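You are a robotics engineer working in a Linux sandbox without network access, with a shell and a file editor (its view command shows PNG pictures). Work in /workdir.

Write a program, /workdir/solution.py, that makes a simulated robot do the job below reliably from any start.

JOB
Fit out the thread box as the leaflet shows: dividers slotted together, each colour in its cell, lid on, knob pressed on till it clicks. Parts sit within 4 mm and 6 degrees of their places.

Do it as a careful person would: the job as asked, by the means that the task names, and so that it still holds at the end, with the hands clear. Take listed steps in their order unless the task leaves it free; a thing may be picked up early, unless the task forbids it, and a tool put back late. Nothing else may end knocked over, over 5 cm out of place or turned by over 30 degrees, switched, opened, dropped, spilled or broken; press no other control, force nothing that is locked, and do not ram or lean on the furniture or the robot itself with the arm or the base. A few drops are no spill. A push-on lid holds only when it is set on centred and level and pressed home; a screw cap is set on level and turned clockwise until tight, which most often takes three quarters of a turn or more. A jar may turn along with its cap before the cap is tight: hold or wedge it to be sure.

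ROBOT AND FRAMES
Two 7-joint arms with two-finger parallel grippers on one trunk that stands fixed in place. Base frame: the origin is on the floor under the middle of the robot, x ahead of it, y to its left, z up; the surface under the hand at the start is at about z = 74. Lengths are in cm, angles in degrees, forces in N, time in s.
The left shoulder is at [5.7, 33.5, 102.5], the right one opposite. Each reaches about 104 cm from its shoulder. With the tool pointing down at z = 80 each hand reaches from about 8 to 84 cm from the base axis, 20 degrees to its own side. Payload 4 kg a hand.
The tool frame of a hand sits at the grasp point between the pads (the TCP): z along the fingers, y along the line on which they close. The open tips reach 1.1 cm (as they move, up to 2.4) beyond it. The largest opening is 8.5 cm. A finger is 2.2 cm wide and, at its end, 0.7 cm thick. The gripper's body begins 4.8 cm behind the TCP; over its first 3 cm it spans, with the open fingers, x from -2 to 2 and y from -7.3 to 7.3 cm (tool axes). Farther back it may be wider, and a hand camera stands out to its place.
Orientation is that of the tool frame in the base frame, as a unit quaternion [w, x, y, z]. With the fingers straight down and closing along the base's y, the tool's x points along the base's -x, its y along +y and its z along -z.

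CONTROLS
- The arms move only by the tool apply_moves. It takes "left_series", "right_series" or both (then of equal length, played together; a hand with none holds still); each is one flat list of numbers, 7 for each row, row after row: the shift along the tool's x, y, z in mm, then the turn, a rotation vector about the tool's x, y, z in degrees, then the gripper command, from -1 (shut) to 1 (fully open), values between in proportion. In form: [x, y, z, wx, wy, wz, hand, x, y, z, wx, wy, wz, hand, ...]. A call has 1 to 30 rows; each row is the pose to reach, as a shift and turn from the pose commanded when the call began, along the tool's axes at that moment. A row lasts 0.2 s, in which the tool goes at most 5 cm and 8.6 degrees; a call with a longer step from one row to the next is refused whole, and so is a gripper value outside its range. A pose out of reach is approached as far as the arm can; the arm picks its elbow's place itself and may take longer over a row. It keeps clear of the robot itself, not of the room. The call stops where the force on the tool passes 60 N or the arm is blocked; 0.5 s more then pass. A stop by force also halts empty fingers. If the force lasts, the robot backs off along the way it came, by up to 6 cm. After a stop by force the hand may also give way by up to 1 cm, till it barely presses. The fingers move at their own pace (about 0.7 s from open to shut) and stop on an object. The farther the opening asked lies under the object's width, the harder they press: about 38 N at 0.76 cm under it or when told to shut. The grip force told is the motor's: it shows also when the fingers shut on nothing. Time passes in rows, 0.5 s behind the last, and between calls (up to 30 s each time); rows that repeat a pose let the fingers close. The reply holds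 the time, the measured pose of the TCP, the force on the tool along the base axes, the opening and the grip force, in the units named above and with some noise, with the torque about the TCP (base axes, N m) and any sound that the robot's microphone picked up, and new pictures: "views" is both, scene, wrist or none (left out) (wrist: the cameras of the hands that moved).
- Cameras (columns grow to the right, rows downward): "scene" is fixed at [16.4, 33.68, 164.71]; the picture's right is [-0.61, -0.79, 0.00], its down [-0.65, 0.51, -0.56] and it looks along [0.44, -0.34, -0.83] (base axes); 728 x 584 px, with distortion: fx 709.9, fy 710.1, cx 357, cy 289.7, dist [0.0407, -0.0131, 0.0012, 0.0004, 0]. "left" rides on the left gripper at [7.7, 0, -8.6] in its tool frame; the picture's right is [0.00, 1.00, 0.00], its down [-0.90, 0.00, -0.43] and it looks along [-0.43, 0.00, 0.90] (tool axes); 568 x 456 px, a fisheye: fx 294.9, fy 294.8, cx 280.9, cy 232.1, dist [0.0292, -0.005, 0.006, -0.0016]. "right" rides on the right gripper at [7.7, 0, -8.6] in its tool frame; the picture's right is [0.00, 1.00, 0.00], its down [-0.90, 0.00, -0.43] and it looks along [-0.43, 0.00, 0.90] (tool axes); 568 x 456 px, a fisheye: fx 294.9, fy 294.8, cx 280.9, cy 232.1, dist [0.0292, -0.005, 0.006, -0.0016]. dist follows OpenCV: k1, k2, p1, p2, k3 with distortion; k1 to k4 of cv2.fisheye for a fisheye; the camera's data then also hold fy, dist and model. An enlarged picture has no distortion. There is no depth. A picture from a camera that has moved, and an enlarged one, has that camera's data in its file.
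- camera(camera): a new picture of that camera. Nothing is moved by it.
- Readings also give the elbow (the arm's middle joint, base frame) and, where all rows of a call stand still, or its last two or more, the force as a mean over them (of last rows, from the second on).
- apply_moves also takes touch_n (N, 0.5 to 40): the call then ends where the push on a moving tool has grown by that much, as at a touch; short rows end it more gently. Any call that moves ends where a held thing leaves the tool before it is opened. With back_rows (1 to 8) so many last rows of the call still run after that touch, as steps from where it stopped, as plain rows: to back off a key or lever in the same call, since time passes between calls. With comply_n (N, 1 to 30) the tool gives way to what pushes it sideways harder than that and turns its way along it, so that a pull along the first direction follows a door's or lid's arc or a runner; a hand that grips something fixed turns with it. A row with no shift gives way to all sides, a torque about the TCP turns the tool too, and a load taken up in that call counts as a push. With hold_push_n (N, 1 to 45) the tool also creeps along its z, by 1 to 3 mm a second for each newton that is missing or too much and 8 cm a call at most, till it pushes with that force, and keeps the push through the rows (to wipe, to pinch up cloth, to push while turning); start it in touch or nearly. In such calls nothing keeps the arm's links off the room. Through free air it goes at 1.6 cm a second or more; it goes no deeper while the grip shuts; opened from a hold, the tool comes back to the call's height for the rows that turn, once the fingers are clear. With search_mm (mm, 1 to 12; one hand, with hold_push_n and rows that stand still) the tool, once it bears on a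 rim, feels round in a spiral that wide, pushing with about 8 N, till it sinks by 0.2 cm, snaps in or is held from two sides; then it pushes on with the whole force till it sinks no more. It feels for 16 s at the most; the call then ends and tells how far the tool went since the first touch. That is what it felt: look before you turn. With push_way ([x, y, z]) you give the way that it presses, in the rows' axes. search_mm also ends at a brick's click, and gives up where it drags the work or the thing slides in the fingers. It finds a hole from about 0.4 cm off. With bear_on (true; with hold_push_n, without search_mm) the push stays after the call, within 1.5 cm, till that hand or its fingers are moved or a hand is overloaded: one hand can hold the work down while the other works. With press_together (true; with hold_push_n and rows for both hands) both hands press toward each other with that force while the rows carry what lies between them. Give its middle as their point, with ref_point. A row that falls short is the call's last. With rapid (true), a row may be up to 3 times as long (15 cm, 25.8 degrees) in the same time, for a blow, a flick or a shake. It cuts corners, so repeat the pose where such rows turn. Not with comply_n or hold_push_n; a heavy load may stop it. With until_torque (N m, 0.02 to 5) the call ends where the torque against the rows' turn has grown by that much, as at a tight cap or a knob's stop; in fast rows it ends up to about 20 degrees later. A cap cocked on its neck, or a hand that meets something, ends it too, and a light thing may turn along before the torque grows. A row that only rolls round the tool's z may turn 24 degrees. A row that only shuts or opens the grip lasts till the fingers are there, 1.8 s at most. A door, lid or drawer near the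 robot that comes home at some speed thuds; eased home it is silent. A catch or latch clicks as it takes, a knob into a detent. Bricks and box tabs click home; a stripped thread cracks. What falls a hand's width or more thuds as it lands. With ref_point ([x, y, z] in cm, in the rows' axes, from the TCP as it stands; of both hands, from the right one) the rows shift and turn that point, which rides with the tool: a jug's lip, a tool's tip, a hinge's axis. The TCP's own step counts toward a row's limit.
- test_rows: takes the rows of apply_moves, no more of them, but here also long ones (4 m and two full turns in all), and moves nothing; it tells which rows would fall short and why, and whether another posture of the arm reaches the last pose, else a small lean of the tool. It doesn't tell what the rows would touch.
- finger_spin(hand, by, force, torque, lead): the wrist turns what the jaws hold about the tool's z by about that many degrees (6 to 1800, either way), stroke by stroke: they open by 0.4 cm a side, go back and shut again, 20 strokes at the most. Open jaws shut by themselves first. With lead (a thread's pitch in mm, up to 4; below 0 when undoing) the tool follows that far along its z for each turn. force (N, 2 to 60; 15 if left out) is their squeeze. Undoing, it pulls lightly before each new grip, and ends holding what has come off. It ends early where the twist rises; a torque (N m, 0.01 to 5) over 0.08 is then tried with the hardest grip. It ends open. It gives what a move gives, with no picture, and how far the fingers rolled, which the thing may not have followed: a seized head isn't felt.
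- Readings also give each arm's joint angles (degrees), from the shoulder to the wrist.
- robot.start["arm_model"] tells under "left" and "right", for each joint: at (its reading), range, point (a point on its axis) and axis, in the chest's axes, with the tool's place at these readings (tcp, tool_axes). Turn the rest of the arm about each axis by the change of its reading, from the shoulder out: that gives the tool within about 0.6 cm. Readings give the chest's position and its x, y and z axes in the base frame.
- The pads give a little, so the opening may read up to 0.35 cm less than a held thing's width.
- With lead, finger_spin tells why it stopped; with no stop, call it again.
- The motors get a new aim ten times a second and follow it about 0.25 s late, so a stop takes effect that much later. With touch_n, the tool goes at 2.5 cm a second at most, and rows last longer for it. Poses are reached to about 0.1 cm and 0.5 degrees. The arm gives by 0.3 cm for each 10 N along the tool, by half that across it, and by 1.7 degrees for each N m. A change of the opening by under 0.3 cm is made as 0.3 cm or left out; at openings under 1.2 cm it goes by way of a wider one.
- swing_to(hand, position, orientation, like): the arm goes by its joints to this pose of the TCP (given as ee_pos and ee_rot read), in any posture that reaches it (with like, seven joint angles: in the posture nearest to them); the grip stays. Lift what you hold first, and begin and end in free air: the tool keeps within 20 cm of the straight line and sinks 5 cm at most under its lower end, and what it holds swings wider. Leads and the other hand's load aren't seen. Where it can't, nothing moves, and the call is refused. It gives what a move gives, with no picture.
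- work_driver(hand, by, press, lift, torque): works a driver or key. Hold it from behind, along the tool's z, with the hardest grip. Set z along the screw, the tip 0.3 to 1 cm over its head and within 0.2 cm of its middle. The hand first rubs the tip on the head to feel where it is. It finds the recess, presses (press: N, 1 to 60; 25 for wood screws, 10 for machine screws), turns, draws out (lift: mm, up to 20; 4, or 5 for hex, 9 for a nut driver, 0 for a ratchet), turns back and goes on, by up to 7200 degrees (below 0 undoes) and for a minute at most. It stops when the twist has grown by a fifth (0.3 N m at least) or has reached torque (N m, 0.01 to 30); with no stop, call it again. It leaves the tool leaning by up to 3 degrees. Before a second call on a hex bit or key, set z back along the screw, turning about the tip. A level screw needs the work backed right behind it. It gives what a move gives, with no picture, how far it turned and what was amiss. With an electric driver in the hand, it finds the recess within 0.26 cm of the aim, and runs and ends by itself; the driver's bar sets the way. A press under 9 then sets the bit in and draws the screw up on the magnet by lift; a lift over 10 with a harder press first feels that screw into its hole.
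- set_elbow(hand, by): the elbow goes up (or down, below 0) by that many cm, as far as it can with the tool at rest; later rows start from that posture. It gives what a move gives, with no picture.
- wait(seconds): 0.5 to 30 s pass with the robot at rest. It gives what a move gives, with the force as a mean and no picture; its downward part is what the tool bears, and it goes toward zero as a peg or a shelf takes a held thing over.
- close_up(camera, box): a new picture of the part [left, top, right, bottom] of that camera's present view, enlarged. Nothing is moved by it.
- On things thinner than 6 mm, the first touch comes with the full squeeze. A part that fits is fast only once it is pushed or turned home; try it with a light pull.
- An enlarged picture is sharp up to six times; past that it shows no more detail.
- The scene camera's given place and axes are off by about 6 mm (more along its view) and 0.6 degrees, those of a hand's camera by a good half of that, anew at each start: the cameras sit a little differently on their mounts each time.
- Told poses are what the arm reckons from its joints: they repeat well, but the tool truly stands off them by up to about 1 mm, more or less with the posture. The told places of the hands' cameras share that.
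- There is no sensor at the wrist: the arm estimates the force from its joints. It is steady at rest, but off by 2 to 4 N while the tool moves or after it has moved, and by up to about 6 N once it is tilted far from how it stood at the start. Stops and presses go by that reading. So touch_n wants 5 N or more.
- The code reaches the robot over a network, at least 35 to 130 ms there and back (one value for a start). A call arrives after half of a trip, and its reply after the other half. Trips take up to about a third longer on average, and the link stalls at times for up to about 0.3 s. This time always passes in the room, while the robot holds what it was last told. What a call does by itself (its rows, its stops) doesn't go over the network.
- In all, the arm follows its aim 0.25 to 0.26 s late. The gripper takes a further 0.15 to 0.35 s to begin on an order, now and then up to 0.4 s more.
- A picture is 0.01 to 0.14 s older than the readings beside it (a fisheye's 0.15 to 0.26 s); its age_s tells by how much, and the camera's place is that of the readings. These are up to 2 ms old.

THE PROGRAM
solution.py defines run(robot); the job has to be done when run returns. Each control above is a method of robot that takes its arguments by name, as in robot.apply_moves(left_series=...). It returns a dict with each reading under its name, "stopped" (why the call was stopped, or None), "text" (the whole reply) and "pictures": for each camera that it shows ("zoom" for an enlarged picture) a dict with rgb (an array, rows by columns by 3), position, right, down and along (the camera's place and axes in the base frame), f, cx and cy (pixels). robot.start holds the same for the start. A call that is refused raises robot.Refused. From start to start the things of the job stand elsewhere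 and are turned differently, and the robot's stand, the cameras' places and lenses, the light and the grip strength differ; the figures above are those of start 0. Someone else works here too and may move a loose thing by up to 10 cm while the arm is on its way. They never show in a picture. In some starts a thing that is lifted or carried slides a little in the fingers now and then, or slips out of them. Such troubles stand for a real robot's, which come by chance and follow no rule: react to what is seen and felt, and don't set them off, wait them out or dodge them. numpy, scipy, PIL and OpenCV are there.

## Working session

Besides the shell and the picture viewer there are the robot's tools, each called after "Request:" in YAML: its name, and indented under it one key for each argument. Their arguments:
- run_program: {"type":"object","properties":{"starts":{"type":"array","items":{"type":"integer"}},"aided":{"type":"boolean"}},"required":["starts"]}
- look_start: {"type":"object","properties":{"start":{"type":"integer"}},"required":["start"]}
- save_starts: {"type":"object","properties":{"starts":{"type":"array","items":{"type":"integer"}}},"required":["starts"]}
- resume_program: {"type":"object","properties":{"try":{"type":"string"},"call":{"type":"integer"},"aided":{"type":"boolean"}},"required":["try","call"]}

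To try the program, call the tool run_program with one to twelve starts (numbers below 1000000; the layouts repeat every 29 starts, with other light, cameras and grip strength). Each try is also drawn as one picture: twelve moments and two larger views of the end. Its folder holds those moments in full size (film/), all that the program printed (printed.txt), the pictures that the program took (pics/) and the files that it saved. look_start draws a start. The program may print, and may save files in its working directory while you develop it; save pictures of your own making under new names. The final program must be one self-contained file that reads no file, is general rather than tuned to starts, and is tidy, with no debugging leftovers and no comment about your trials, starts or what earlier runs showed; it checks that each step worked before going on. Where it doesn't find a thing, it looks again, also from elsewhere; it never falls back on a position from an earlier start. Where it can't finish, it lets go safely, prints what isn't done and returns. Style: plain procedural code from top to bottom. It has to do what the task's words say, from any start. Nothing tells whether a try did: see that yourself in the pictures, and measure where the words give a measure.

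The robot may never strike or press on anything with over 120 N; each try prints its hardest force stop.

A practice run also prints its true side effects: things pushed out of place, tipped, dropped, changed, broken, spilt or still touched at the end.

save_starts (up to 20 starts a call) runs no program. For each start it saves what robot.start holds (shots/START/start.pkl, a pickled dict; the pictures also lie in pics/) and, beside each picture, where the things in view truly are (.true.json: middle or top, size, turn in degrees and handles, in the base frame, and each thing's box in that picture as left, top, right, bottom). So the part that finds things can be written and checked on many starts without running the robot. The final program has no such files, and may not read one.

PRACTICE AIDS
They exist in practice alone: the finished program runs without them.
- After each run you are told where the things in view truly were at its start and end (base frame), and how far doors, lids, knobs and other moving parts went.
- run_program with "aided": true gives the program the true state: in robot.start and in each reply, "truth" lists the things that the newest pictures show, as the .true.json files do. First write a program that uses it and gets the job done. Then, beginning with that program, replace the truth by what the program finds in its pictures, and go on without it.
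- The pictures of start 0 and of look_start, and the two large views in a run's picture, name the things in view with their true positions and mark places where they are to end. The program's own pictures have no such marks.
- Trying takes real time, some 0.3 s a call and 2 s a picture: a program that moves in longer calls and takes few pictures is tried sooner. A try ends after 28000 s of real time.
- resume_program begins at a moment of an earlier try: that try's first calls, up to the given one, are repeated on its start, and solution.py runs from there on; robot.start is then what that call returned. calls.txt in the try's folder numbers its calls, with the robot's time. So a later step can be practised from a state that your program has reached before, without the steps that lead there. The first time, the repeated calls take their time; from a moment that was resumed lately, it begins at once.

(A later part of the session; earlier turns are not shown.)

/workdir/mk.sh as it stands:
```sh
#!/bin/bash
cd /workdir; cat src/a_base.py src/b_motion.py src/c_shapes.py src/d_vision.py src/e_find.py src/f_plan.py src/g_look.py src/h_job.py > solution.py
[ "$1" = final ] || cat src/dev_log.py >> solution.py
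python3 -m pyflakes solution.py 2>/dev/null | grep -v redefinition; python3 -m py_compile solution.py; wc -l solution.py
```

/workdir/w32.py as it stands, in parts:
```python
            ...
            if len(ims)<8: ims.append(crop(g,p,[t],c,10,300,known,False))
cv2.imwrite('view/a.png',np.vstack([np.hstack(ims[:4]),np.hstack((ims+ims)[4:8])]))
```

Request:
run_program:
  starts: [464,465,468,469,470,471,472,473,479,480,481,482]

```text
start 464: the program ran to its end; ended at 1003 s after 465 calls; force stops 0; side effects: none; picture: runs/047_start464/film.png
truly, at the start (base frame, cm): thread box middle [63.0, -8.0, 76.8], turned -74.0 degrees; slotted divider middle [69.9, 23.2, 76.4], turned -90.0 degrees; slotted divider middle [73.7, 23.2, 76.4], turned -90.0 degrees; slotted divider middle [77.5, 23.2, 76.4], turned -90.0 degrees; slotted divider middle [81.3, 23.2, 76.4], turned -90.0 degrees; red reel middle [53.2, 9.4, 77.5], turned -90.0 degrees; orange reel middle [59.6, 25.8, 77.5], turned 0.0 degrees; yellow reel middle [55.0, 34.3, 77.5], turned -169.0 degrees; green reel middle [55.6, -38.0, 77.5], turned -174.0 degrees; blue reel middle [65.3, 34.0, 77.5], turned -30.0 degrees; purple reel middle [54.6, -28.1, 77.5], turned -119.0 degrees; pink reel middle [63.3, 19.9, 77.5], turned -90.0 degrees; white reel middle [54.5, 18.1, 77.5], turned 87.0 degrees; black reel middle [52.5, 27.4, 77.5], turned 43.0 degrees; window lid middle [69.7, -36.3, 78.2], turned -86.0 degrees; lid knob middle [51.7, -47.2, 75.7], turned 43.0 degrees
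truly, at the end (base frame, cm): thread box middle [61.8, -7.9, 76.8], turned -74.0 degrees; slotted divider middle [64.4, -7.2, 77.8], turned -74.0 degrees; slotted divider middle [59.2, -8.6, 77.8], turned -74.0 degrees; slotted divider middle [62.5, -10.5, 77.8], turned 16.0 degrees; slotted divider middle [61.0, -5.3, 77.8], turned -165.0 degrees; red reel middle [65.6, -1.3, 78.9], turned -89.0 degrees; orange reel middle [67.1, -6.4, 78.9], turned 3.0 degrees; yellow reel middle [68.4, -11.6, 78.9], turned -140.0 degrees; green reel middle [60.4, -2.7, 78.9], turned -172.0 degrees; blue reel middle [61.8, -8.0, 78.9], turned -24.0 degrees; purple reel middle [63.2, -13.0, 78.9], turned -118.0 degrees; pink reel middle [55.1, -4.2, 78.9], turned -89.0 degrees; white reel middle [56.8, -9.2, 78.9], turned 88.0 degrees; black reel middle [58.0, -14.6, 78.9], turned 73.0 degrees; window lid middle [61.8, -7.7, 79.6], turned -74.0 degrees; lid knob middle [61.8, -7.7, 83.6], turned 44.0 degrees
Setback: the first lower divider slipped out of the fingers.
Setback: the orange is no longer where it was.
The thread box is fitted out.

start 465: the program ran to its end; ended at 776 s after 396 calls; force stops 0; side effects: none; picture: runs/047_start465/film.png
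truly, at the start (base frame, cm): thread box middle [67.2, -9.8, 76.8], turned -8.0 degrees; slotted divider middle [69.9, 18.2, 76.4], turned -90.0 degrees; slotted divider middle [73.7, 18.2, 76.4], turned -90.0 degrees; slotted divider middle [77.5, 18.2, 76.4], turned -90.0 degrees; slotted divider middle [81.3, 18.2, 76.4], turned -90.0 degrees; red reel middle [59.7, 7.2, 77.5], turned -77.0 degrees; orange reel middle [63.3, 28.2, 77.5], turned -90.0 degrees; yellow reel middle [55.5, 22.3, 77.5], turned -31.0 degrees; green reel middle [62.3, -38.2, 77.5], turned -123.0 degrees; blue reel middle [53.1, 7.5, 77.5], turned 88.0 degrees; purple reel middle [60.9, -46.8, 77.5], turned -34.0 degrees; pink reel middle [47.6, 15.3, 75.7], turned 90.0 degrees; white reel middle [55.3, 28.4, 77.5], turned 39.0 degrees; black reel middle [63.3, 21.6, 77.5], turned -90.0 degrees; window lid middle [78.4, -44.6, 78.2], turned 114.0 degrees; lid knob middle [48.6, -48.9, 75.1], turned -6.0 degrees
truly, at the end (base frame, cm): thread box middle [66.5, -9.3, 76.8], turned -7.0 degrees; slotted divider middle [66.9, -6.6, 77.8], turned -7.0 degrees; slotted divider middle [66.3, -12.0, 77.8], turned -7.0 degrees; slotted divider middle [69.3, -9.6, 77.8], turned -96.0 degrees; slotted divider middle [63.8, -9.0, 77.8], turned -96.0 degrees; red reel middle [61.7, -3.4, 78.9], turned -84.0 degrees; orange reel middle [67.2, -3.9, 78.9], turned -81.0 degrees; yellow reel middle [72.5, -4.6, 78.9], turned -8.0 degrees; green reel middle [61.1, -8.6, 78.9], turned -130.0 degrees; blue reel middle [66.6, -9.3, 78.9], turned 97.0 degrees; purple reel middle [71.9, -10.0, 78.9], turned -40.0 degrees; pink reel middle [60.5, -14.0, 78.9], turned -89.0 degrees; white reel middle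 [65.8, -14.7, 78.9], turned 47.0 degrees; black reel middle [71.3, -15.3, 78.9], turned -82.0 degrees; window lid middle [66.7, -9.3, 79.6], turned 83.0 degrees; lid knob middle [66.7, -9.3, 83.6], turned -13.0 degrees
The thread box is fitted out.

start 468: the program ran to its end; ended at 991 s after 477 calls; force stops 0; side effects: none; picture: runs/047_start468/film.png
truly, at the start (base frame, cm): thread box middle [64.1, 10.6, 76.8], turned -10.0 degrees; slotted divider middle [64.9, 38.2, 76.4], turned -90.0 degrees; slotted divider middle [68.7, 38.2, 76.4], turned -90.0 degrees; slotted divider middle [72.5, 38.2, 76.4], turned -90.0 degrees; slotted divider middle [76.3, 38.2, 76.4], turned -90.0 degrees; red reel middle [42.5, 40.9, 75.7], turned -91.0 degrees; orange reel middle [58.3, 48.2, 77.5], turned -90.0 degrees; yellow reel middle [52.8, 41.8, 77.5], turned 179.0 degrees; green reel middle [51.3, -14.8, 77.5], turned -90.0 degrees; blue reel middle [48.3, 28.0, 77.5], turned 83.0 degrees; purple reel middle [51.3, -7.8, 77.5], turned -90.0 degrees; pink reel middle [59.0, 39.4, 77.5], turned 77.0 degrees; white reel middle [50.8, 34.9, 77.5], turned -90.0 degrees; black reel middle [54.8, 27.5, 77.5], turned -40.0 degrees; window lid middle [65.8, -13.2, 78.2], turned 8.0 degrees; lid knob middle [56.5, -26.2, 75.7], turned 19.0 degrees
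truly, at the end (base frame, cm): thread box middle [63.4, 10.3, 76.8], turned -10.0 degrees; slotted divider middle [63.9, 13.0, 77.8], turned -10.0 degrees; slotted divider middle [62.9, 7.7, 77.8], turned -10.0 degrees; slotted divider middle [66.1, 9.8, 77.8], turned -101.0 degrees; slotted divider middle [60.7, 10.9, 77.8], turned -100.0 degrees; red reel middle [59.2, 16.5, 78.9], turned 69.0 degrees; orange reel middle [64.4, 15.5, 78.9], turned -85.0 degrees; yellow reel middle [69.8, 14.6, 78.9], turned -176.0 degrees; green reel middle [58.2, 11.2, 78.9], turned -86.0 degrees; blue reel middle [63.4, 10.1, 78.9], turned 88.0 degrees; purple reel middle [68.8, 9.3, 78.9], turned -70.0 degrees; pink reel middle [57.1, 5.8, 78.9], turned 82.0 degrees; white reel middle [62.4, 4.9, 78.9], turned -85.0 degrees; black reel middle [67.8, 3.9, 78.9], turned -33.0 degrees; window lid middle [63.5, 10.3, 79.6], turned -10.0 degrees; lid knob middle [63.5, 10.3, 83.6], turned 23.0 degrees
Setback: the black is no longer where it was.
The thread box is fitted out.

start 469: the program ran to its end; ended at 872 s after 432 calls; force stops 0; side effects: none; picture: runs/047_start469/film.png
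truly, at the start (base frame, cm): thread box middle [64.2, -1.6, 76.8], turned -92.0 degrees; slotted divider middle [64.9, 28.2, 76.4], turned -90.0 degrees; slotted divider middle [68.7, 28.2, 76.4], turned -90.0 degrees; slotted divider middle [72.5, 28.2, 76.4], turned -90.0 degrees; slotted divider middle [76.3, 28.2, 76.4], turned -90.0 degrees; red reel middle [51.6, 31.3, 77.5], turned 86.0 degrees; orange reel middle [56.6, 38.6, 77.5], turned 66.0 degrees; yellow reel middle [42.9, 38.6, 75.7], turned 85.0 degrees; green reel middle [51.2, -47.0, 75.7], turned -1.0 degrees; blue reel middle [53.4, 15.9, 77.5], turned -140.0 degrees; purple reel middle [54.8, -28.3, 77.5], turned 98.0 degrees; pink reel middle [54.2, 25.3, 77.5], turned -159.0 degrees; white reel middle [47.8, 23.6, 77.5], turned -13.0 degrees; black reel middle [58.3, 31.6, 77.5], turned -90.0 degrees; window lid middle [72.3, -33.4, 78.2], turned 79.0 degrees; lid knob middle [50.0, -26.9, 75.7], turned -117.0 degrees
truly, at the end (base frame, cm): thread box middle [63.6, -0.9, 76.8], turned -92.0 degrees; slotted divider middle [66.3, -1.0, 77.8], turned -92.0 degrees; slotted divider middle [60.9, -0.9, 77.8], turned -91.0 degrees; slotted divider middle [63.6, -3.6, 77.8], turned -1.0 degrees; slotted divider middle [63.7, 1.7, 77.8], turned -2.0 degrees; red reel middle [69.2, 4.3, 78.9], turned 86.0 degrees; orange reel middle [68.9, -1.0, 78.9], turned 64.0 degrees; yellow reel middle [68.9, -6.5, 78.9], turned -89.0 degrees; green reel middle [63.8, 4.6, 78.9], turned 86.0 degrees; blue reel middle [63.6, -0.8, 78.9], turned -142.0 degrees; purple reel middle [63.5, -6.3, 78.9], turned 97.0 degrees; pink reel middle [58.4, 4.8, 78.9], turned -161.0 degrees; white reel middle [58.4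, -0.7, 78.9], turned -15.0 degrees; black reel middle [58.1, -6.1, 78.9], turned -91.0 degrees; window lid middle [63.7, -1.0, 79.6], turned 88.0 degrees; lid knob middle [63.7, -1.0, 83.6], turned -117.0 degrees
The thread box is fitted out.

start 470: the program ran to its end; ended at 777 s after 397 calls; force stops 0; side effects: none; picture: runs/047_start470/film.png
truly, at the start (base frame, cm): thread box middle [65.0, -4.4, 76.8], turned -87.0 degrees; slotted divider middle [64.9, 23.2, 76.4], turned -90.0 degrees; slotted divider middle [68.7, 23.2, 76.4], turned -90.0 degrees; slotted divider middle [72.5, 23.2, 76.4], turned -90.0 degrees; slotted divider middle [76.3, 23.2, 76.4], turned -90.0 degrees; red reel middle [50.8, 26.5, 77.5], turned -90.0 degrees; orange reel middle [58.3, 33.2, 77.5], turned -90.0 degrees; yellow reel middle [50.8, 33.2, 77.5], turned -90.0 degrees; green reel middle [47.9, -53.1, 75.7], turned 175.0 degrees; blue reel middle [58.4, 18.0, 77.5], turned 7.0 degrees; purple reel middle [49.1, -22.4, 77.5], turned 81.0 degrees; pink reel middle [51.7, 9.6, 77.5], turned -90.0 degrees; white reel middle [48.0, 16.7, 77.5], turned -172.0 degrees; black reel middle [59.5, 24.0, 77.5], turned 119.0 degrees; window lid middle [69.2, -43.3, 78.1], turned 171.0 degrees; lid knob middle [49.4, -33.4, 75.7], turned 136.0 degrees
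truly, at the end (base frame, cm): thread box middle [64.6, -3.8, 76.8], turned -87.0 degrees; slotted divider middle [67.3, -3.6, 77.8], turned 93.0 degrees; slotted divider middle [61.9, -3.8, 77.8], turned -87.0 degrees; slotted divider middle [64.8, -6.4, 77.8], turned 3.0 degrees; slotted divider middle [64.4, -1.0, 77.8], turned -178.0 degrees; red reel middle [69.9, 2.0, 78.9], turned -87.0 degrees; orange reel middle [70.0, -3.5, 78.9], turned -87.0 degrees; yellow reel middle [70.3, -9.0, 78.9], turned -72.0 degrees; green reel middle [64.3, 1.7, 78.9], turned 5.0 degrees; blue reel middle [64.6, -3.9, 78.9], turned -5.0 degrees; purple reel middle [64.8, -9.1, 78.9], turned 84.0 degrees; pink reel middle [59.0, 1.4, 78.9], turned -87.0 degrees; white reel middle [59.2, -4.1, 78.9], turned -169.0 degrees; black reel middle [59.4, -9.4, 78.9], turned 123.0 degrees; window lid middle [64.7, -3.6, 79.6], turned -177.0 degrees; lid knob middle [64.7, -3.6, 83.6], turned 139.0 degrees
The thread box is fitted out.

start 471: the program ran to its end; ended at 832 s after 400 calls; force stops 0; side effects: none; picture: runs/047_start471/film.png
truly, at the start (base frame, cm): thread box middle [69.4, -4.7, 76.8], turned 100.0 degrees; slotted divider middle [69.9, 23.2, 76.4], turned -90.0 degrees; slotted divider middle [73.7, 23.2, 76.4], turned -90.0 degrees; slotted divider middle [77.5, 23.2, 76.4], turned -90.0 degrees; slotted divider middle [81.3, 23.2, 76.4], turned -90.0 degrees; red reel middle [53.9, 13.5, 77.5], turned -93.0 degrees; orange reel middle [63.3, 33.2, 77.5], turned -90.0 degrees; yellow reel middle [55.8, 33.2, 77.5], turned -90.0 degrees; green reel middle [59.8, -24.7, 77.5], turned -150.0 degrees; blue reel middle [61.7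, 10.8, 77.5], turned 0.0 degrees; purple reel middle [60.0, -40.1, 77.5], turned 113.0 degrees; pink reel middle [63.3, 17.8, 77.5], turned -33.0 degrees; white reel middle [54.8, 23.5, 77.5], turned 10.0 degrees; black reel middle [61.6, 24.7, 77.5], turned 56.0 degrees; window lid middle [74.9, -38.8, 78.2], turned -170.0 degrees; lid knob middle [53.8, -48.0, 75.1], turned 164.0 degrees
truly, at the end (base frame, cm): 
The thread box is fitted out.

start 472: the program ran to its end; ended at 742 s after 371 calls; force stops 0; side effects: none; picture: runs/047_start472/film.png
truly, at the start (base frame, cm): thread box middle [70.0, 0.7, 76.8], turned -85.0 degrees; slotted divider middle [69.9, 28.2, 76.4], turned -90.0 degrees; slotted divider middle [73.7, 28.2, 76.4], turned -90.0 degrees; slotted divider middle [77.5, 28.2, 76.4], turned -90.0 degrees; slotted divider middle [81.3, 28.2, 76.4], turned -90.0 degrees; red reel middle [56.1, 28.1, 77.5], turned 164.0 degrees; orange reel middle [55.6, 16.0, 77.5], turned 7.0 degrees; yellow reel middle [53.8, 38.3, 77.5], turned 152.0 degrees; green reel middle [46.9, -42.8, 76.9], turned -2.0 degrees; blue reel middle [63.3, 18.2, 77.5], turned -90.0 degrees; purple reel middle [57.6, -29.1, 77.5], turned -177.0 degrees; pink reel middle [64.8, 24.8, 77.5], turned 145.0 degrees; white reel middle [55.8, 22.3, 77.5], turned -21.0 degrees; black reel middle [63.3, 31.6, 77.5], turned -90.0 degrees; window lid middle [74.1, -35.9, 78.2], turned 115.0 degrees; lid knob middle [56.2, -40.2, 75.7], turned -65.0 degrees
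truly, at the end (base frame, cm): thread box middle [69.3, 1.2, 76.8], turned -85.0 degrees; slotted divider middle [72.0, 1.4, 77.8], turned -85.0 degrees; slotted divider middle [66.6, 1.0, 77.8], turned -85.0 degrees; slotted divider middle [69.5, -1.5, 77.8], turned 5.0 degrees; slotted divider middle [69.0, 3.9, 77.8], turned 5.0 degrees; red reel middle [74.3, 7.0, 78.9], turned 169.0 degrees; orange reel middle [74.7, 1.6, 78.9], turned 26.0 degrees; yellow reel middle [75.2, -3.7, 78.9], turned 172.0 degrees; green reel middle [68.9, 6.6, 78.9], turned 3.0 degrees; blue reel middle [69.3, 1.2, 78.9], turned -70.0 degrees; purple reel middle [69.8, -4.2, 78.9], turned -172.0 degrees; pink reel middle [63.5, 6.2, 78.9], turned 150.0 degrees; white reel middle [63.9, 0.7, 78.9], turned -16.0 degrees; black reel middle [64.3, -4.6, 78.9], turned -85.0 degrees; window lid middle [69.5, 1.2, 79.6], turned 95.0 degrees; lid knob middle [69.5, 1.2, 83.6], turned -60.0 degrees
The thread box is fitted out.

start 473: the program ran to its end; ended at 990 s after 456 calls; force stops 0; side effects: none; picture: runs/047_start473/film.png
truly, at the start (base frame, cm): thread box middle [66.4, 5.3, 76.8], turned 97.0 degrees; slotted divider middle [64.9, 33.2, 76.4], turned -90.0 degrees; slotted divider middle [68.7, 33.2, 76.4], turned -90.0 degrees; slotted divider middle [72.5, 33.2, 76.4], turned -90.0 degrees; slotted divider middle [76.3, 33.2, 76.4], turned -90.0 degrees; red reel middle [50.0, 39.4, 77.5], turned -87.0 degrees; orange reel middle [57.3, 19.3, 77.5], turned 86.0 degrees; yellow reel middle [55.7, 43.6, 77.5], turned 129.0 degrees; green reel middle [50.2, -16.6, 77.5], turned -38.0 degrees; blue reel middle [49.1, 20.0, 77.5], turned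 168.0 degrees; purple reel middle [55.6, -40.5, 75.7], turned 4.0 degrees; pink reel middle [58.3, 29.9, 77.5], turned -90.0 degrees; white reel middle [50.7, 26.7, 77.5], turned 120.0 degrees; black reel middle [58.3, 36.6, 77.5], turned -90.0 degrees; window lid middle [72.4, -29.9, 78.2], turned 74.0 degrees; lid knob middle [54.1, -23.7, 75.7], turned -173.0 degrees
truly, at the end (base frame, cm): 
Setback: the blue slipped out of the fingers.
The thread box is fitted out.

start 479: the program ran to its end; ended at 747 s after 370 calls; force stops 0; side effects: none; picture: runs/047_start479/film.png
truly, at the start (base frame, cm): thread box middle [64.7, -0.3, 76.8], turned -8.0 degrees; slotted divider middle [64.9, 28.2, 76.4], turned -90.0 degrees; slotted divider middle [68.7, 28.2, 76.4], turned -90.0 degrees; slotted divider middle [72.5, 28.2, 76.4], turned -90.0 degrees; slotted divider middle [76.3, 28.2, 76.4], turned -90.0 degrees; red reel middle [47.9, 30.9, 77.5], turned 72.0 degrees; orange reel middle [59.5, 17.4, 77.5], turned 4.0 degrees; yellow reel middle [59.6, 39.6, 77.5], turned -34.0 degrees; green reel middle [50.3, -28.4, 77.5], turned 132.0 degrees; blue reel middle [53.2, 15.0, 77.5], turned 58.0 degrees; purple reel middle [53.2, -19.8, 77.5], turned 38.0 degrees; pink reel middle [58.3, 24.9, 77.5], turned -90.0 degrees; white reel middle [50.8, 24.9, 77.5], turned -90.0 degrees; black reel middle [58.3, 31.5, 77.5], turned -90.0 degrees; window lid middle [73.7, -33.5, 78.2], turned -76.0 degrees; lid knob middle [49.8, -37.1, 75.7], turned 96.0 degrees
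truly, at the end (base frame, cm): 
The thread box is fitted out.

start 480: the program ran to its end; ended at 904 s after 446 calls; force stops 0; side effects: none; picture: runs/047_start480/film.png
truly, at the start (base frame, cm): thread box middle [62.7, 5.1, 76.8], turned -91.0 degrees; slotted divider middle [64.9, 33.2, 76.4], turned -90.0 degrees; slotted divider middle [68.7, 33.2, 76.4], turned -90.0 degrees; slotted divider middle [72.5, 33.2, 76.4], turned -90.0 degrees; slotted divider middle [76.3, 33.2, 76.4], turned -90.0 degrees; red reel middle [51.0, 34.8, 77.5], turned 9.0 degrees; orange reel middle [59.2, 42.8, 77.5], turned 58.0 degrees; yellow reel middle [50.8, 43.2, 77.5], turned -90.0 degrees; green reel middle [51.3, -19.8, 77.5], turned -90.0 degrees; blue reel middle [58.9, 16.7, 77.2], turned 19.0 degrees; purple reel middle [49.9, -31.2, 77.5], turned -169.0 degrees; pink reel middle [58.3, 29.9, 77.5], turned -90.0 degrees; white reel middle [50.5, 22.8, 77.5], turned -79.0 degrees; black reel middle [58.3, 36.5, 77.5], turned -90.0 degrees; window lid middle [65.2, -30.0, 78.2], turned 7.0 degrees; lid knob middle [35.3, -34.8, 75.1], turned -50.0 degrees
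truly, at the end (base frame, cm): 
Setback: the first lower divider slipped out of the fingers.
The thread box is fitted out.

start 481: the program ran to its end; ended at 711 s after 369 calls; force stops 0; side effects: none; picture: runs/047_start481/film.png
truly, at the start (base frame, cm): thread box middle [68.2, 8.0, 76.8], turned -176.0 degrees; slotted divider middle [73.9, 35.8, 76.4], turned -92.0 degrees; slotted divider middle [77.7, 35.7, 76.4], turned -92.0 degrees; slotted divider middle [81.5, 35.5, 76.4], turned -92.0 degrees; slotted divider middle [85.3, 35.4, 76.4], turned -92.0 degrees; red reel middle [57.0, 39.3, 77.5], turned -57.0 degrees; orange reel middle [67.6, 46.0, 77.5], turned -92.0 degrees; yellow reel middle [61.1, 48.1, 77.5], turned 93.0 degrees; green reel middle [61.4, -25.0, 77.5], turned 173.0 degrees; blue reel middle [64.2, 32.3, 77.5], turned -109.0 degrees; purple reel middle [65.6, -17.9, 77.5], turned -76.0 degrees; pink reel middle [60.7, 25.5, 77.5], turned -74.0 degrees; white reel middle [58.0, 33.1, 77.5], turned -122.0 degrees; black reel middle [67.4, 39.4, 77.5], turned -92.0 degrees; window lid middle [80.9, -23.1, 78.2], turned -15.0 degrees; lid knob middle [55.9, -31.6, 75.1], turned -33.0 degrees
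truly, at the end (base frame, cm): thread box middle [67.4, 7.8, 76.8], turned -175.0 degrees; slotted divider middle [67.6, 5.1, 77.8], turned -175.0 degrees; slotted divider middle [67.2, 10.5, 77.8], turned -175.0 degrees; slotted divider middle [64.7, 7.5, 77.8], turned -85.0 degrees; slotted divider middle [70.1, 8.1, 77.8], turned -85.0 degrees; red reel middle [73.3, 2.9, 78.9], turned -52.0 degrees; orange reel middle [68.0, 2.4, 78.9], turned -86.0 degrees; yellow reel middle [62.6, 1.9, 78.9], turned 99.0 degrees; green reel middle [72.8, 8.3, 78.9], turned 178.0 degrees; blue reel middle [67.5, 7.8, 78.9], turned -103.0 degrees; purple reel middle [62.1, 7.3, 78.9], turned -70.0 degrees; pink reel middle [72.3, 13.7, 78.9], turned -68.0 degrees; white reel middle [67.0, 13.1, 78.9], turned -118.0 degrees; black reel middle [61.4, 12.7, 78.9], turned -86.0 degrees; window lid middle [67.4, 7.8, 79.6], turned 6.0 degrees; lid knob middle [67.4, 7.8, 83.6], turned -27.0 degrees
The thread box is fitted out.

start 482: the program ran to its end; ended at 883 s after 418 calls; force stops 0; side effects: none; picture: runs/047_start482/film.png
truly, at the start (base frame, cm): thread box middle [68.3, 3.2, 76.8], turned -88.0 degrees; slotted divider middle [69.9, 33.2, 76.4], turned -90.0 degrees; slotted divider middle [73.7, 33.2, 76.4], turned -90.0 degrees; slotted divider middle [77.5, 33.2, 76.4], turned -90.0 degrees; slotted divider middle [81.3, 33.2, 76.4], turned -90.0 degrees; red reel middle [54.2, 40.4, 77.5], turned 161.0 degrees; orange reel middle [65.0, 45.0, 77.5], turned -68.0 degrees; yellow reel middle [52.9, 16.8, 76.9], turned -88.0 degrees; green reel middle [55.8, -31.5, 77.5], turned -143.0 degrees; blue reel middle [62.2, 19.9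, 77.5], turned -131.0 degrees; purple reel middle [54.5, -19.6, 77.5], turned -45.0 degrees; pink reel middle [65.3, 28.3, 77.5], turned 34.0 degrees; white reel middle [52.8, 28.1, 77.5], turned 151.0 degrees; black reel middle [64.6, 37.6, 77.5], turned -91.0 degrees; window lid middle [69.8, -26.3, 78.2], turned 86.0 degrees; lid knob middle [60.8, -12.0, 75.7], turned 68.0 degrees
truly, at the end (base frame, cm): 
Setback: the pink is no longer where it was.
The thread box is fitted out.
```

```bash
cd /workdir && cat off.py; ls runs/047_start471 runs/047_start471/film; ls runs/047_start471/pics | tail -6
```

```text
import re,glob,sys,numpy as np
TH='red orange yellow green blue purple pink white black'.split(); out=[]
v=lambda s:np.array(s.split(),float)
for f in sorted(sum((glob.glob(f'runs/{a}_*/trace.txt') for a in sys.argv[1:]),[])):
    L=open(f).read().split('\n'); box=None; last={}
    for i,l in enumerate(L):
        m=re.search(r'OK .* box \[(.*?)\] y(\S+) t\S+ \| err\[(.*?)\] y(\S+)',l)
        if m and 'OLD' not in l: box=(v(m[1]),float(m[2]),v(m[3]),i)
        m=re.search(r'confirm True (\w+) ev(\S+) (\w+) \[(.*?)\] \S+ t\S+ \| err\[(.*?)\]',l)
        if m and m[3] in TH and box and 'OLD' not in l and i-box[3]<22:
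            r,c=divmod(TH.index(m[3]),3); a=np.radians(box[1]); x,y=5.4*(c-1),5.4*(1-r); d=np.array([x*np.cos(a)-y*np.sin(a),x*np.sin(a)+y*np.cos(a)])
            meas=v(m[4])[:2]-box[0][:2]-d; true=meas-v(m[5])[:2]+box[2][:2]
            last[m[3]]=(np.linalg.norm(true),np.linalg.norm(meas),np.linalg.norm(true-meas),f[5:17],m[3],m[1],m[2],i)
    out+=last.values()
A=np.array([o[:3] for o in out]); print(len(A)); print(np.percentile(A,[50,90,97,99,100],axis=0).round(2))
for o in sorted(out,reverse=True)[:14]: print(*np.round(o[:3],2),*o[3:])
runs/047_start471:
calls.txt
film
film.png
pics
printed.txt
solution.py

runs/047_start471/film:
00_0s.png
01_30s.png
02_57s.png
03_127s.png
04_161s.png
05_205s.png
06_259s.png
07_325s.png
08_413s.png
09_544s.png
10_675s.png
11_832s.png
435_zoom.json
435_zoom.png
442_right.json
442_right.png
443_zoom.json
443_zoom.png
```

View /workdir/runs/047_start471/film.png

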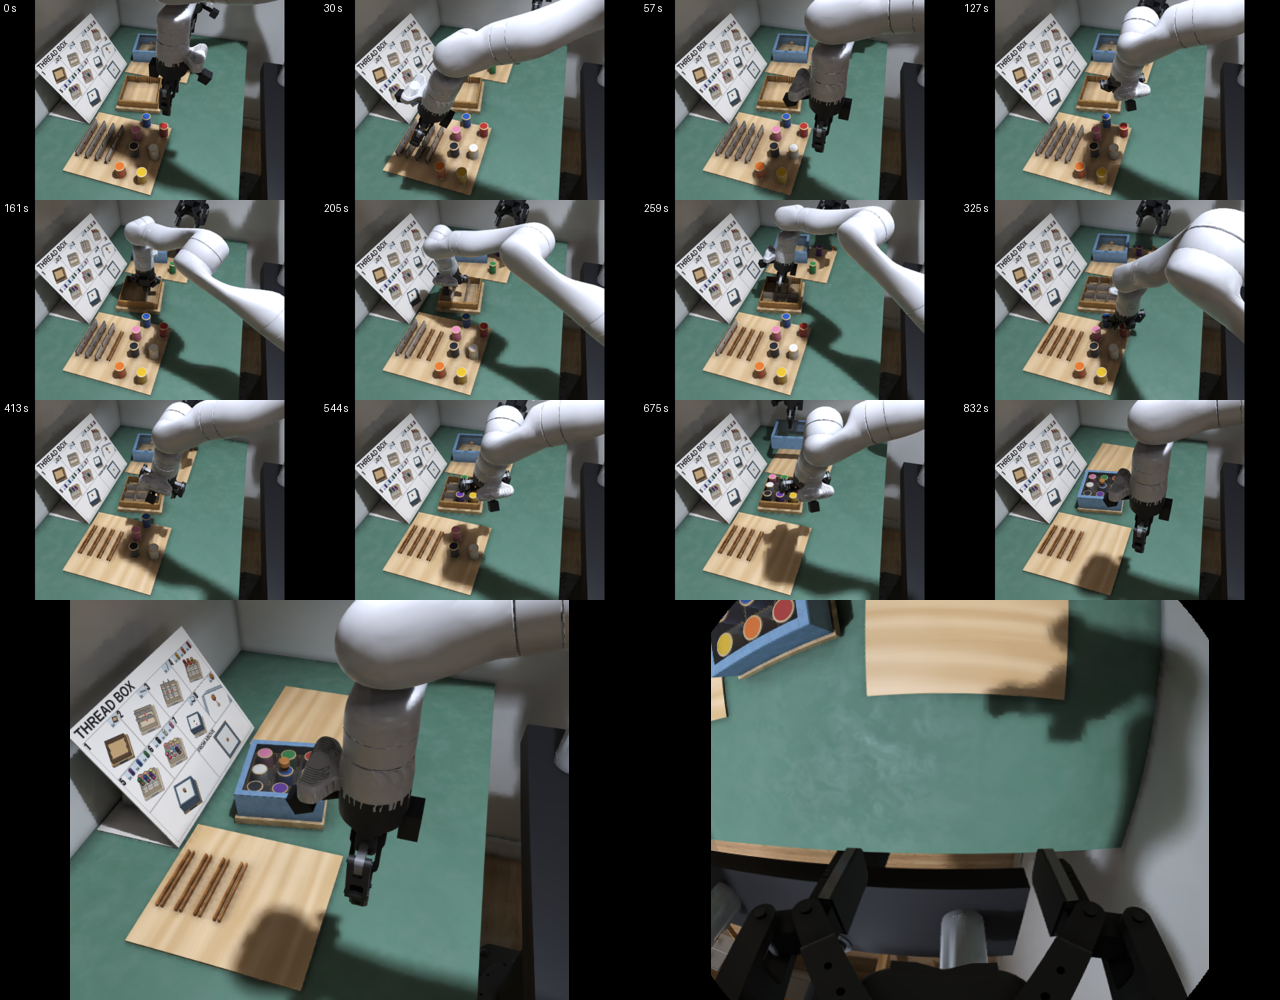

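```bash
cd /workdir && cat > endv.py <<'E'
import sys,glob,cv2,numpy as np
ims=[]
for r in sys.argv[1:]:
    F=sorted(glob.glob(f'runs/{r}/pics/*.png'),key=lambda f:int(f.split('/')[-1].split('_')[0]))
    col=[]
    for f in (F[-2],F[-1]):
        im=cv2.imread(f); h,w=im.shape[:2]; s=380/max(h,w); im=cv2.resize(im,None,fx=s,fy=s,interpolation=cv2.INTER_AREA)
        c=np.zeros((380,380,3),np.uint8); c[:im.shape[0],:im.shape[1]]=im; cv2.putText(c,r[-3:],(5,18),0,.6,(0,255,255),2); col.append(c)
    ims.append(np.vstack(col))
cv2.imwrite('view/a.png',np.hstack(ims))
E
python3 endv.py 047_start471 047_start473 047_start479 047_start480 047_start482
cat > endm.py <<'E'
import re,sys,numpy as np
TH='red orange yellow green blue purple pink white black'.split()
for line in sys.stdin:
    if not line.strip(): continue
    tag,_,line=line.partition(' ')
    T=[(n.strip(),np.array(eval(p)),float(y)) for n,p,y in re.findall(r'([a-z ]+) middle (\[.*?\]), turned (\S+) deg',line)]
    b=T[0]; a=np.radians(b[2]); R=np.array([[np.cos(a),np.sin(a),0],[-np.sin(a),np.cos(a),0],[0,0,1]]); w={}; ang=0
    for n,p,y in T[1:]:
        l=R@(p-b[1]); k=n.split()[-1]
        if k=='reel': r,c=divmod(TH.index(n.split()[0]),3); d=np.linalg.norm(l-(5.4*(c-1),5.4*(1-r),2.1))
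        elif k=='divider': d=min(np.linalg.norm(l-q) for q in [(0,2.7,1),(0,-2.7,1),(2.7,0,1),(-2.7,0,1)])
        else: d=np.linalg.norm(l-(0,0,2.8 if k=='lid' else 6.8))
        if k in('lid','divider'): ang=max(ang,abs((y-b[2]+45)%90-45))
        w[k]=max(w.get(k,0),round(10*d,1))
    print(tag,{k:float(v) for k,v in w.items()},'mm; turn',ang)
E
python3 endm.py <<'E'
464 thread box middle [61.8, -7.9, 76.8], turned -74.0 degrees; slotted divider middle [64.4, -7.2, 77.8], turned -74.0 degrees; slotted divider middle [59.2, -8.6, 77.8], turned -74.0 degrees; slotted divider middle [62.5, -10.5, 77.8], turned 16.0 degrees; slotted divider middle [61.0, -5.3, 77.8], turned -165.0 degrees; red reel middle [65.6, -1.3, 78.9], turned -89.0 degrees; orange reel middle [67.1, -6.4, 78.9], turned 3.0 degrees; yellow reel middle [68.4, -11.6, 78.9], turned -140.0 degrees; green reel middle [60.4, -2.7, 78.9], turned -172.0 degrees; blue reel middle [61.8, -8.0, 78.9], turned -24.0 degrees; purple reel middle [63.2, -13.0, 78.9], turned -118.0 degrees; pink reel middle [55.1, -4.2, 78.9], turned -89.0 degrees; white reel middle [56.8, -9.2, 78.9], turned 88.0 degrees; black reel middle [58.0, -14.6, 78.9], turned 73.0 degrees; window lid middle [61.8, -7.7, 79.6], turned -74.0 degrees; lid knob middle [61.8, -7.7, 83.6], turned 44.0 degrees
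465 thread box middle [66.5, -9.3, 76.8], turned -7.0 degrees; slotted divider middle [66.9, -6.6, 77.8], turned -7.0 degrees; slotted divider middle [66.3, -12.0, 77.8], turned -7.0 degrees; slotted divider middle [69.3, -9.6, 77.8], turned -96.0 degrees; slotted divider middle [63.8, -9.0, 77.8], turned -96.0 degrees; red reel middle [61.7, -3.4, 78.9], turned -84.0 degrees; orange reel middle [67.2, -3.9, 78.9], turned -81.0 degrees; yellow reel middle [72.5, -4.6, 78.9], turned -8.0 degrees; green reel middle [61.1, -8.6, 78.9], turned -130.0 degrees; blue reel middle [66.6, -9.3, 78.9], turned 97.0 degrees; purple reel middle [71.9, -10.0, 78.9], turned -40.0 degrees; pink reel middle [60.5, -14.0, 78.9], turned -89.0 degrees; white reel middle [65.8, -14.7, 78.9], turned 47.0 degrees; black reel middle [71.3, -15.3, 78.9], turned -82.0 degrees; window lid middle [66.7, -9.3, 79.6], turned 83.0 degrees; lid knob middle [66.7, -9.3, 83.6], turned -13.0 degrees
468 thread box middle [63.4, 10.3, 76.8], turned -10.0 degrees; slotted divider middle [63.9, 13.0, 77.8], turned -10.0 degrees; slotted divider middle [62.9, 7.7, 77.8], turned -10.0 degrees; slotted divider middle [66.1, 9.8, 77.8], turned -101.0 degrees; slotted divider middle [60.7, 10.9, 77.8], turned -100.0 degrees; red reel middle [59.2, 16.5, 78.9], turned 69.0 degrees; orange reel middle [64.4, 15.5, 78.9], turned -85.0 degrees; yellow reel middle [69.8, 14.6, 78.9], turned -176.0 degrees; green reel middle [58.2, 11.2, 78.9], turned -86.0 degrees; blue reel middle [63.4, 10.1, 78.9], turned 88.0 degrees; purple reel middle [68.8, 9.3, 78.9], turned -70.0 degrees; pink reel middle [57.1, 5.8, 78.9], turned 82.0 degrees; white reel middle [62.4, 4.9, 78.9], turned -85.0 degrees; black reel middle [67.8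, 3.9, 78.9], turned -33.0 degrees; window lid middle [63.5, 10.3, 79.6], turned -10.0 degrees; lid knob middle [63.5, 10.3, 83.6], turned 23.0 degrees
469 thread box middle [63.6, -0.9, 76.8], turned -92.0 degrees; slotted divider middle [66.3, -1.0, 77.8], turned -92.0 degrees; slotted divider middle [60.9, -0.9, 77.8], turned -91.0 degrees; slotted divider middle [63.6, -3.6, 77.8], turned -1.0 degrees; slotted divider middle [63.7, 1.7, 77.8], turned -2.0 degrees; red reel middle [69.2, 4.3, 78.9], turned 86.0 degrees; orange reel middle [68.9, -1.0, 78.9], turned 64.0 degrees; yellow reel middle [68.9, -6.5, 78.9], turned -89.0 degrees; green reel middle [63.8, 4.6, 78.9], turned 86.0 degrees; blue reel middle [63.6, -0.8, 78.9], turned -142.0 degrees; purple reel middle [63.5, -6.3, 78.9], turned 97.0 degrees; pink reel middle [58.4, 4.8, 78.9], turned -161.0 degrees; white reel middle [58.4, -0.7, 78.9], turned -15.0 degrees; black reel middle [58.1, -6.1, 78.9], turned -91.0 degrees; window lid middle [63.7, -1.0, 79.6], turned 88.0 degrees; lid knob middle [63.7, -1.0, 83.6], turned -117.0 degrees
470 thread box middle [64.6, -3.8, 76.8], turned -87.0 degrees; slotted divider middle [67.3, -3.6, 77.8], turned 93.0 degrees; slotted divider middle [61.9, -3.8, 77.8], turned -87.0 degrees; slotted divider middle [64.8, -6.4, 77.8], turned 3.0 degrees; slotted divider middle [64.4, -1.0, 77.8], turned -178.0 degrees; red reel middle [69.9, 2.0, 78.9], turned -87.0 degrees; orange reel middle [70.0, -3.5, 78.9], turned -87.0 degrees; yellow reel middle [70.3, -9.0, 78.9], turned -72.0 degrees; green reel middle [64.3, 1.7, 78.9], turned 5.0 degrees; blue reel middle [64.6, -3.9, 78.9], turned -5.0 degrees; purple reel middle [64.8, -9.1, 78.9], turned 84.0 degrees; pink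 reel middle [59.0, 1.4, 78.9], turned -87.0 degrees; white reel middle [59.2, -4.1, 78.9], turned -169.0 degrees; black reel middle [59.4, -9.4, 78.9], turned 123.0 degrees; window lid middle [64.7, -3.6, 79.6], turned -177.0 degrees; lid knob middle [64.7, -3.6, 83.6], turned 139.0 degrees
472 thread box middle [69.3, 1.2, 76.8], turned -85.0 degrees; slotted divider middle [72.0, 1.4, 77.8], turned -85.0 degrees; slotted divider middle [66.6, 1.0, 77.8], turned -85.0 degrees; slotted divider middle [69.5, -1.5, 77.8], turned 5.0 degrees; slotted divider middle [69.0, 3.9, 77.8], turned 5.0 degrees; red reel middle [74.3, 7.0, 78.9], turned 169.0 degrees; orange reel middle [74.7, 1.6, 78.9], turned 26.0 degrees; yellow reel middle [75.2, -3.7, 78.9], turned 172.0 degrees; green reel middle [68.9, 6.6, 78.9], turned 3.0 degrees; blue reel middle [69.3, 1.2, 78.9], turned -70.0 degrees; purple reel middle [69.8, -4.2, 78.9], turned -172.0 degrees; pink reel middle [63.5, 6.2, 78.9], turned 150.0 degrees; white reel middle [63.9, 0.7, 78.9], turned -16.0 degrees; black reel middle [64.3, -4.6, 78.9], turned -85.0 degrees; window lid middle [69.5, 1.2, 79.6], turned 95.0 degrees; lid knob middle [69.5, 1.2, 83.6], turned -60.0 degrees
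481 thread box middle [67.4, 7.8, 76.8], turned -175.0 degrees; slotted divider middle [67.6, 5.1, 77.8], turned -175.0 degrees; slotted divider middle [67.2, 10.5, 77.8], turned -175.0 degrees; slotted divider middle [64.7, 7.5, 77.8], turned -85.0 degrees; slotted divider middle [70.1, 8.1, 77.8], turned -85.0 degrees; red reel middle [73.3, 2.9, 78.9], turned -52.0 degrees; orange reel middle [68.0, 2.4, 78.9], turned -86.0 degrees; yellow reel middle [62.6, 1.9, 78.9], turned 99.0 degrees; green reel middle [72.8, 8.3, 78.9], turned 178.0 degrees; blue reel middle [67.5, 7.8, 78.9], turned -103.0 degrees; purple reel middle [62.1, 7.3, 78.9], turned -70.0 degrees; pink reel middle [72.3, 13.7, 78.9], turned -68.0 degrees; white reel middle [67.0, 13.1, 78.9], turned -118.0 degrees; black reel middle [61.4, 12.7, 78.9], turned -86.0 degrees; window lid middle [67.4, 7.8, 79.6], turned 6.0 degrees; lid knob middle [67.4, 7.8, 83.6], turned -27.0 degrees
E
```

```text
464 {'divider': 0.6, 'reel': 2.7, 'lid': 2.0, 'knob': 2.0} mm; turn 1.0
465 {'divider': 1.3, 'reel': 1.5, 'lid': 2.0, 'knob': 2.0} mm; turn 1.0
468 {'divider': 1.4, 'reel': 2.0, 'lid': 1.0, 'knob': 1.0} mm; turn 1.0
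469 {'divider': 1.0, 'reel': 2.0, 'lid': 1.4, 'knob': 1.4} mm; turn 1.0
470 {'divider': 1.4, 'reel': 2.3, 'lid': 2.2, 'knob': 2.2} mm; turn 1.0
472 {'divider': 0.7, 'reel': 1.0, 'lid': 2.0, 'knob': 2.0} mm; turn 0
481 {'divider': 0.7, 'reel': 1.5, 'lid': 0.0, 'knob': 0.0} mm; turn 1.0
```

View /workdir/view/a.png

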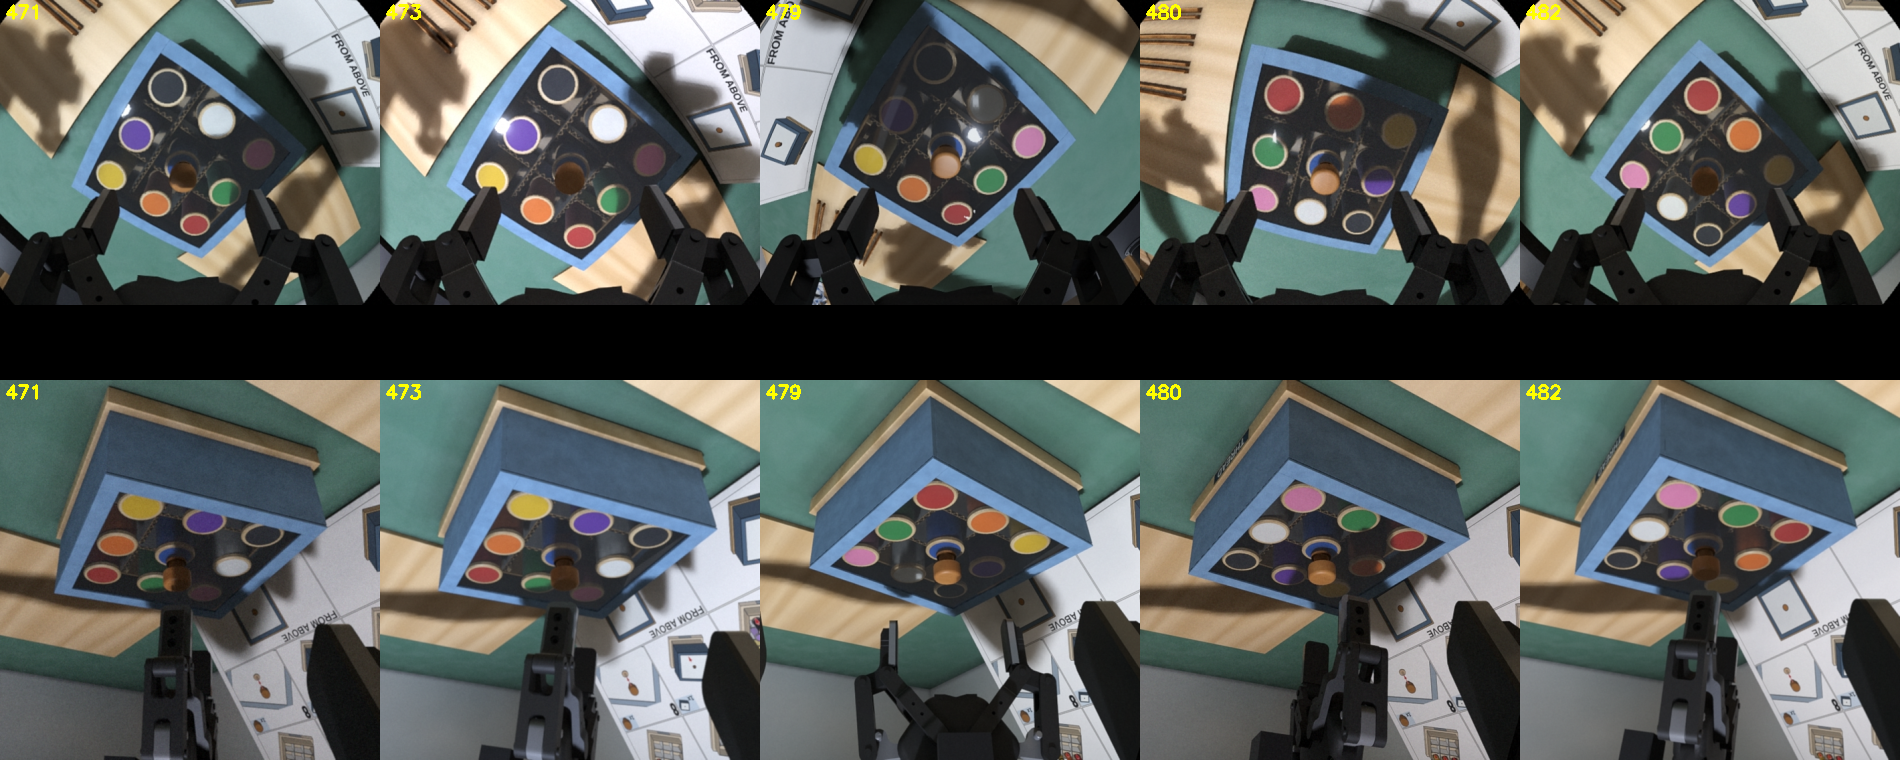

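```bash
cd /workdir && echo "dict(drop=ORDER[4:],rows=(4,14),setbacks=18,p=.4,seed=11)" > inject.txt && ./mk.sh
```

```text
1963 solution.py
```

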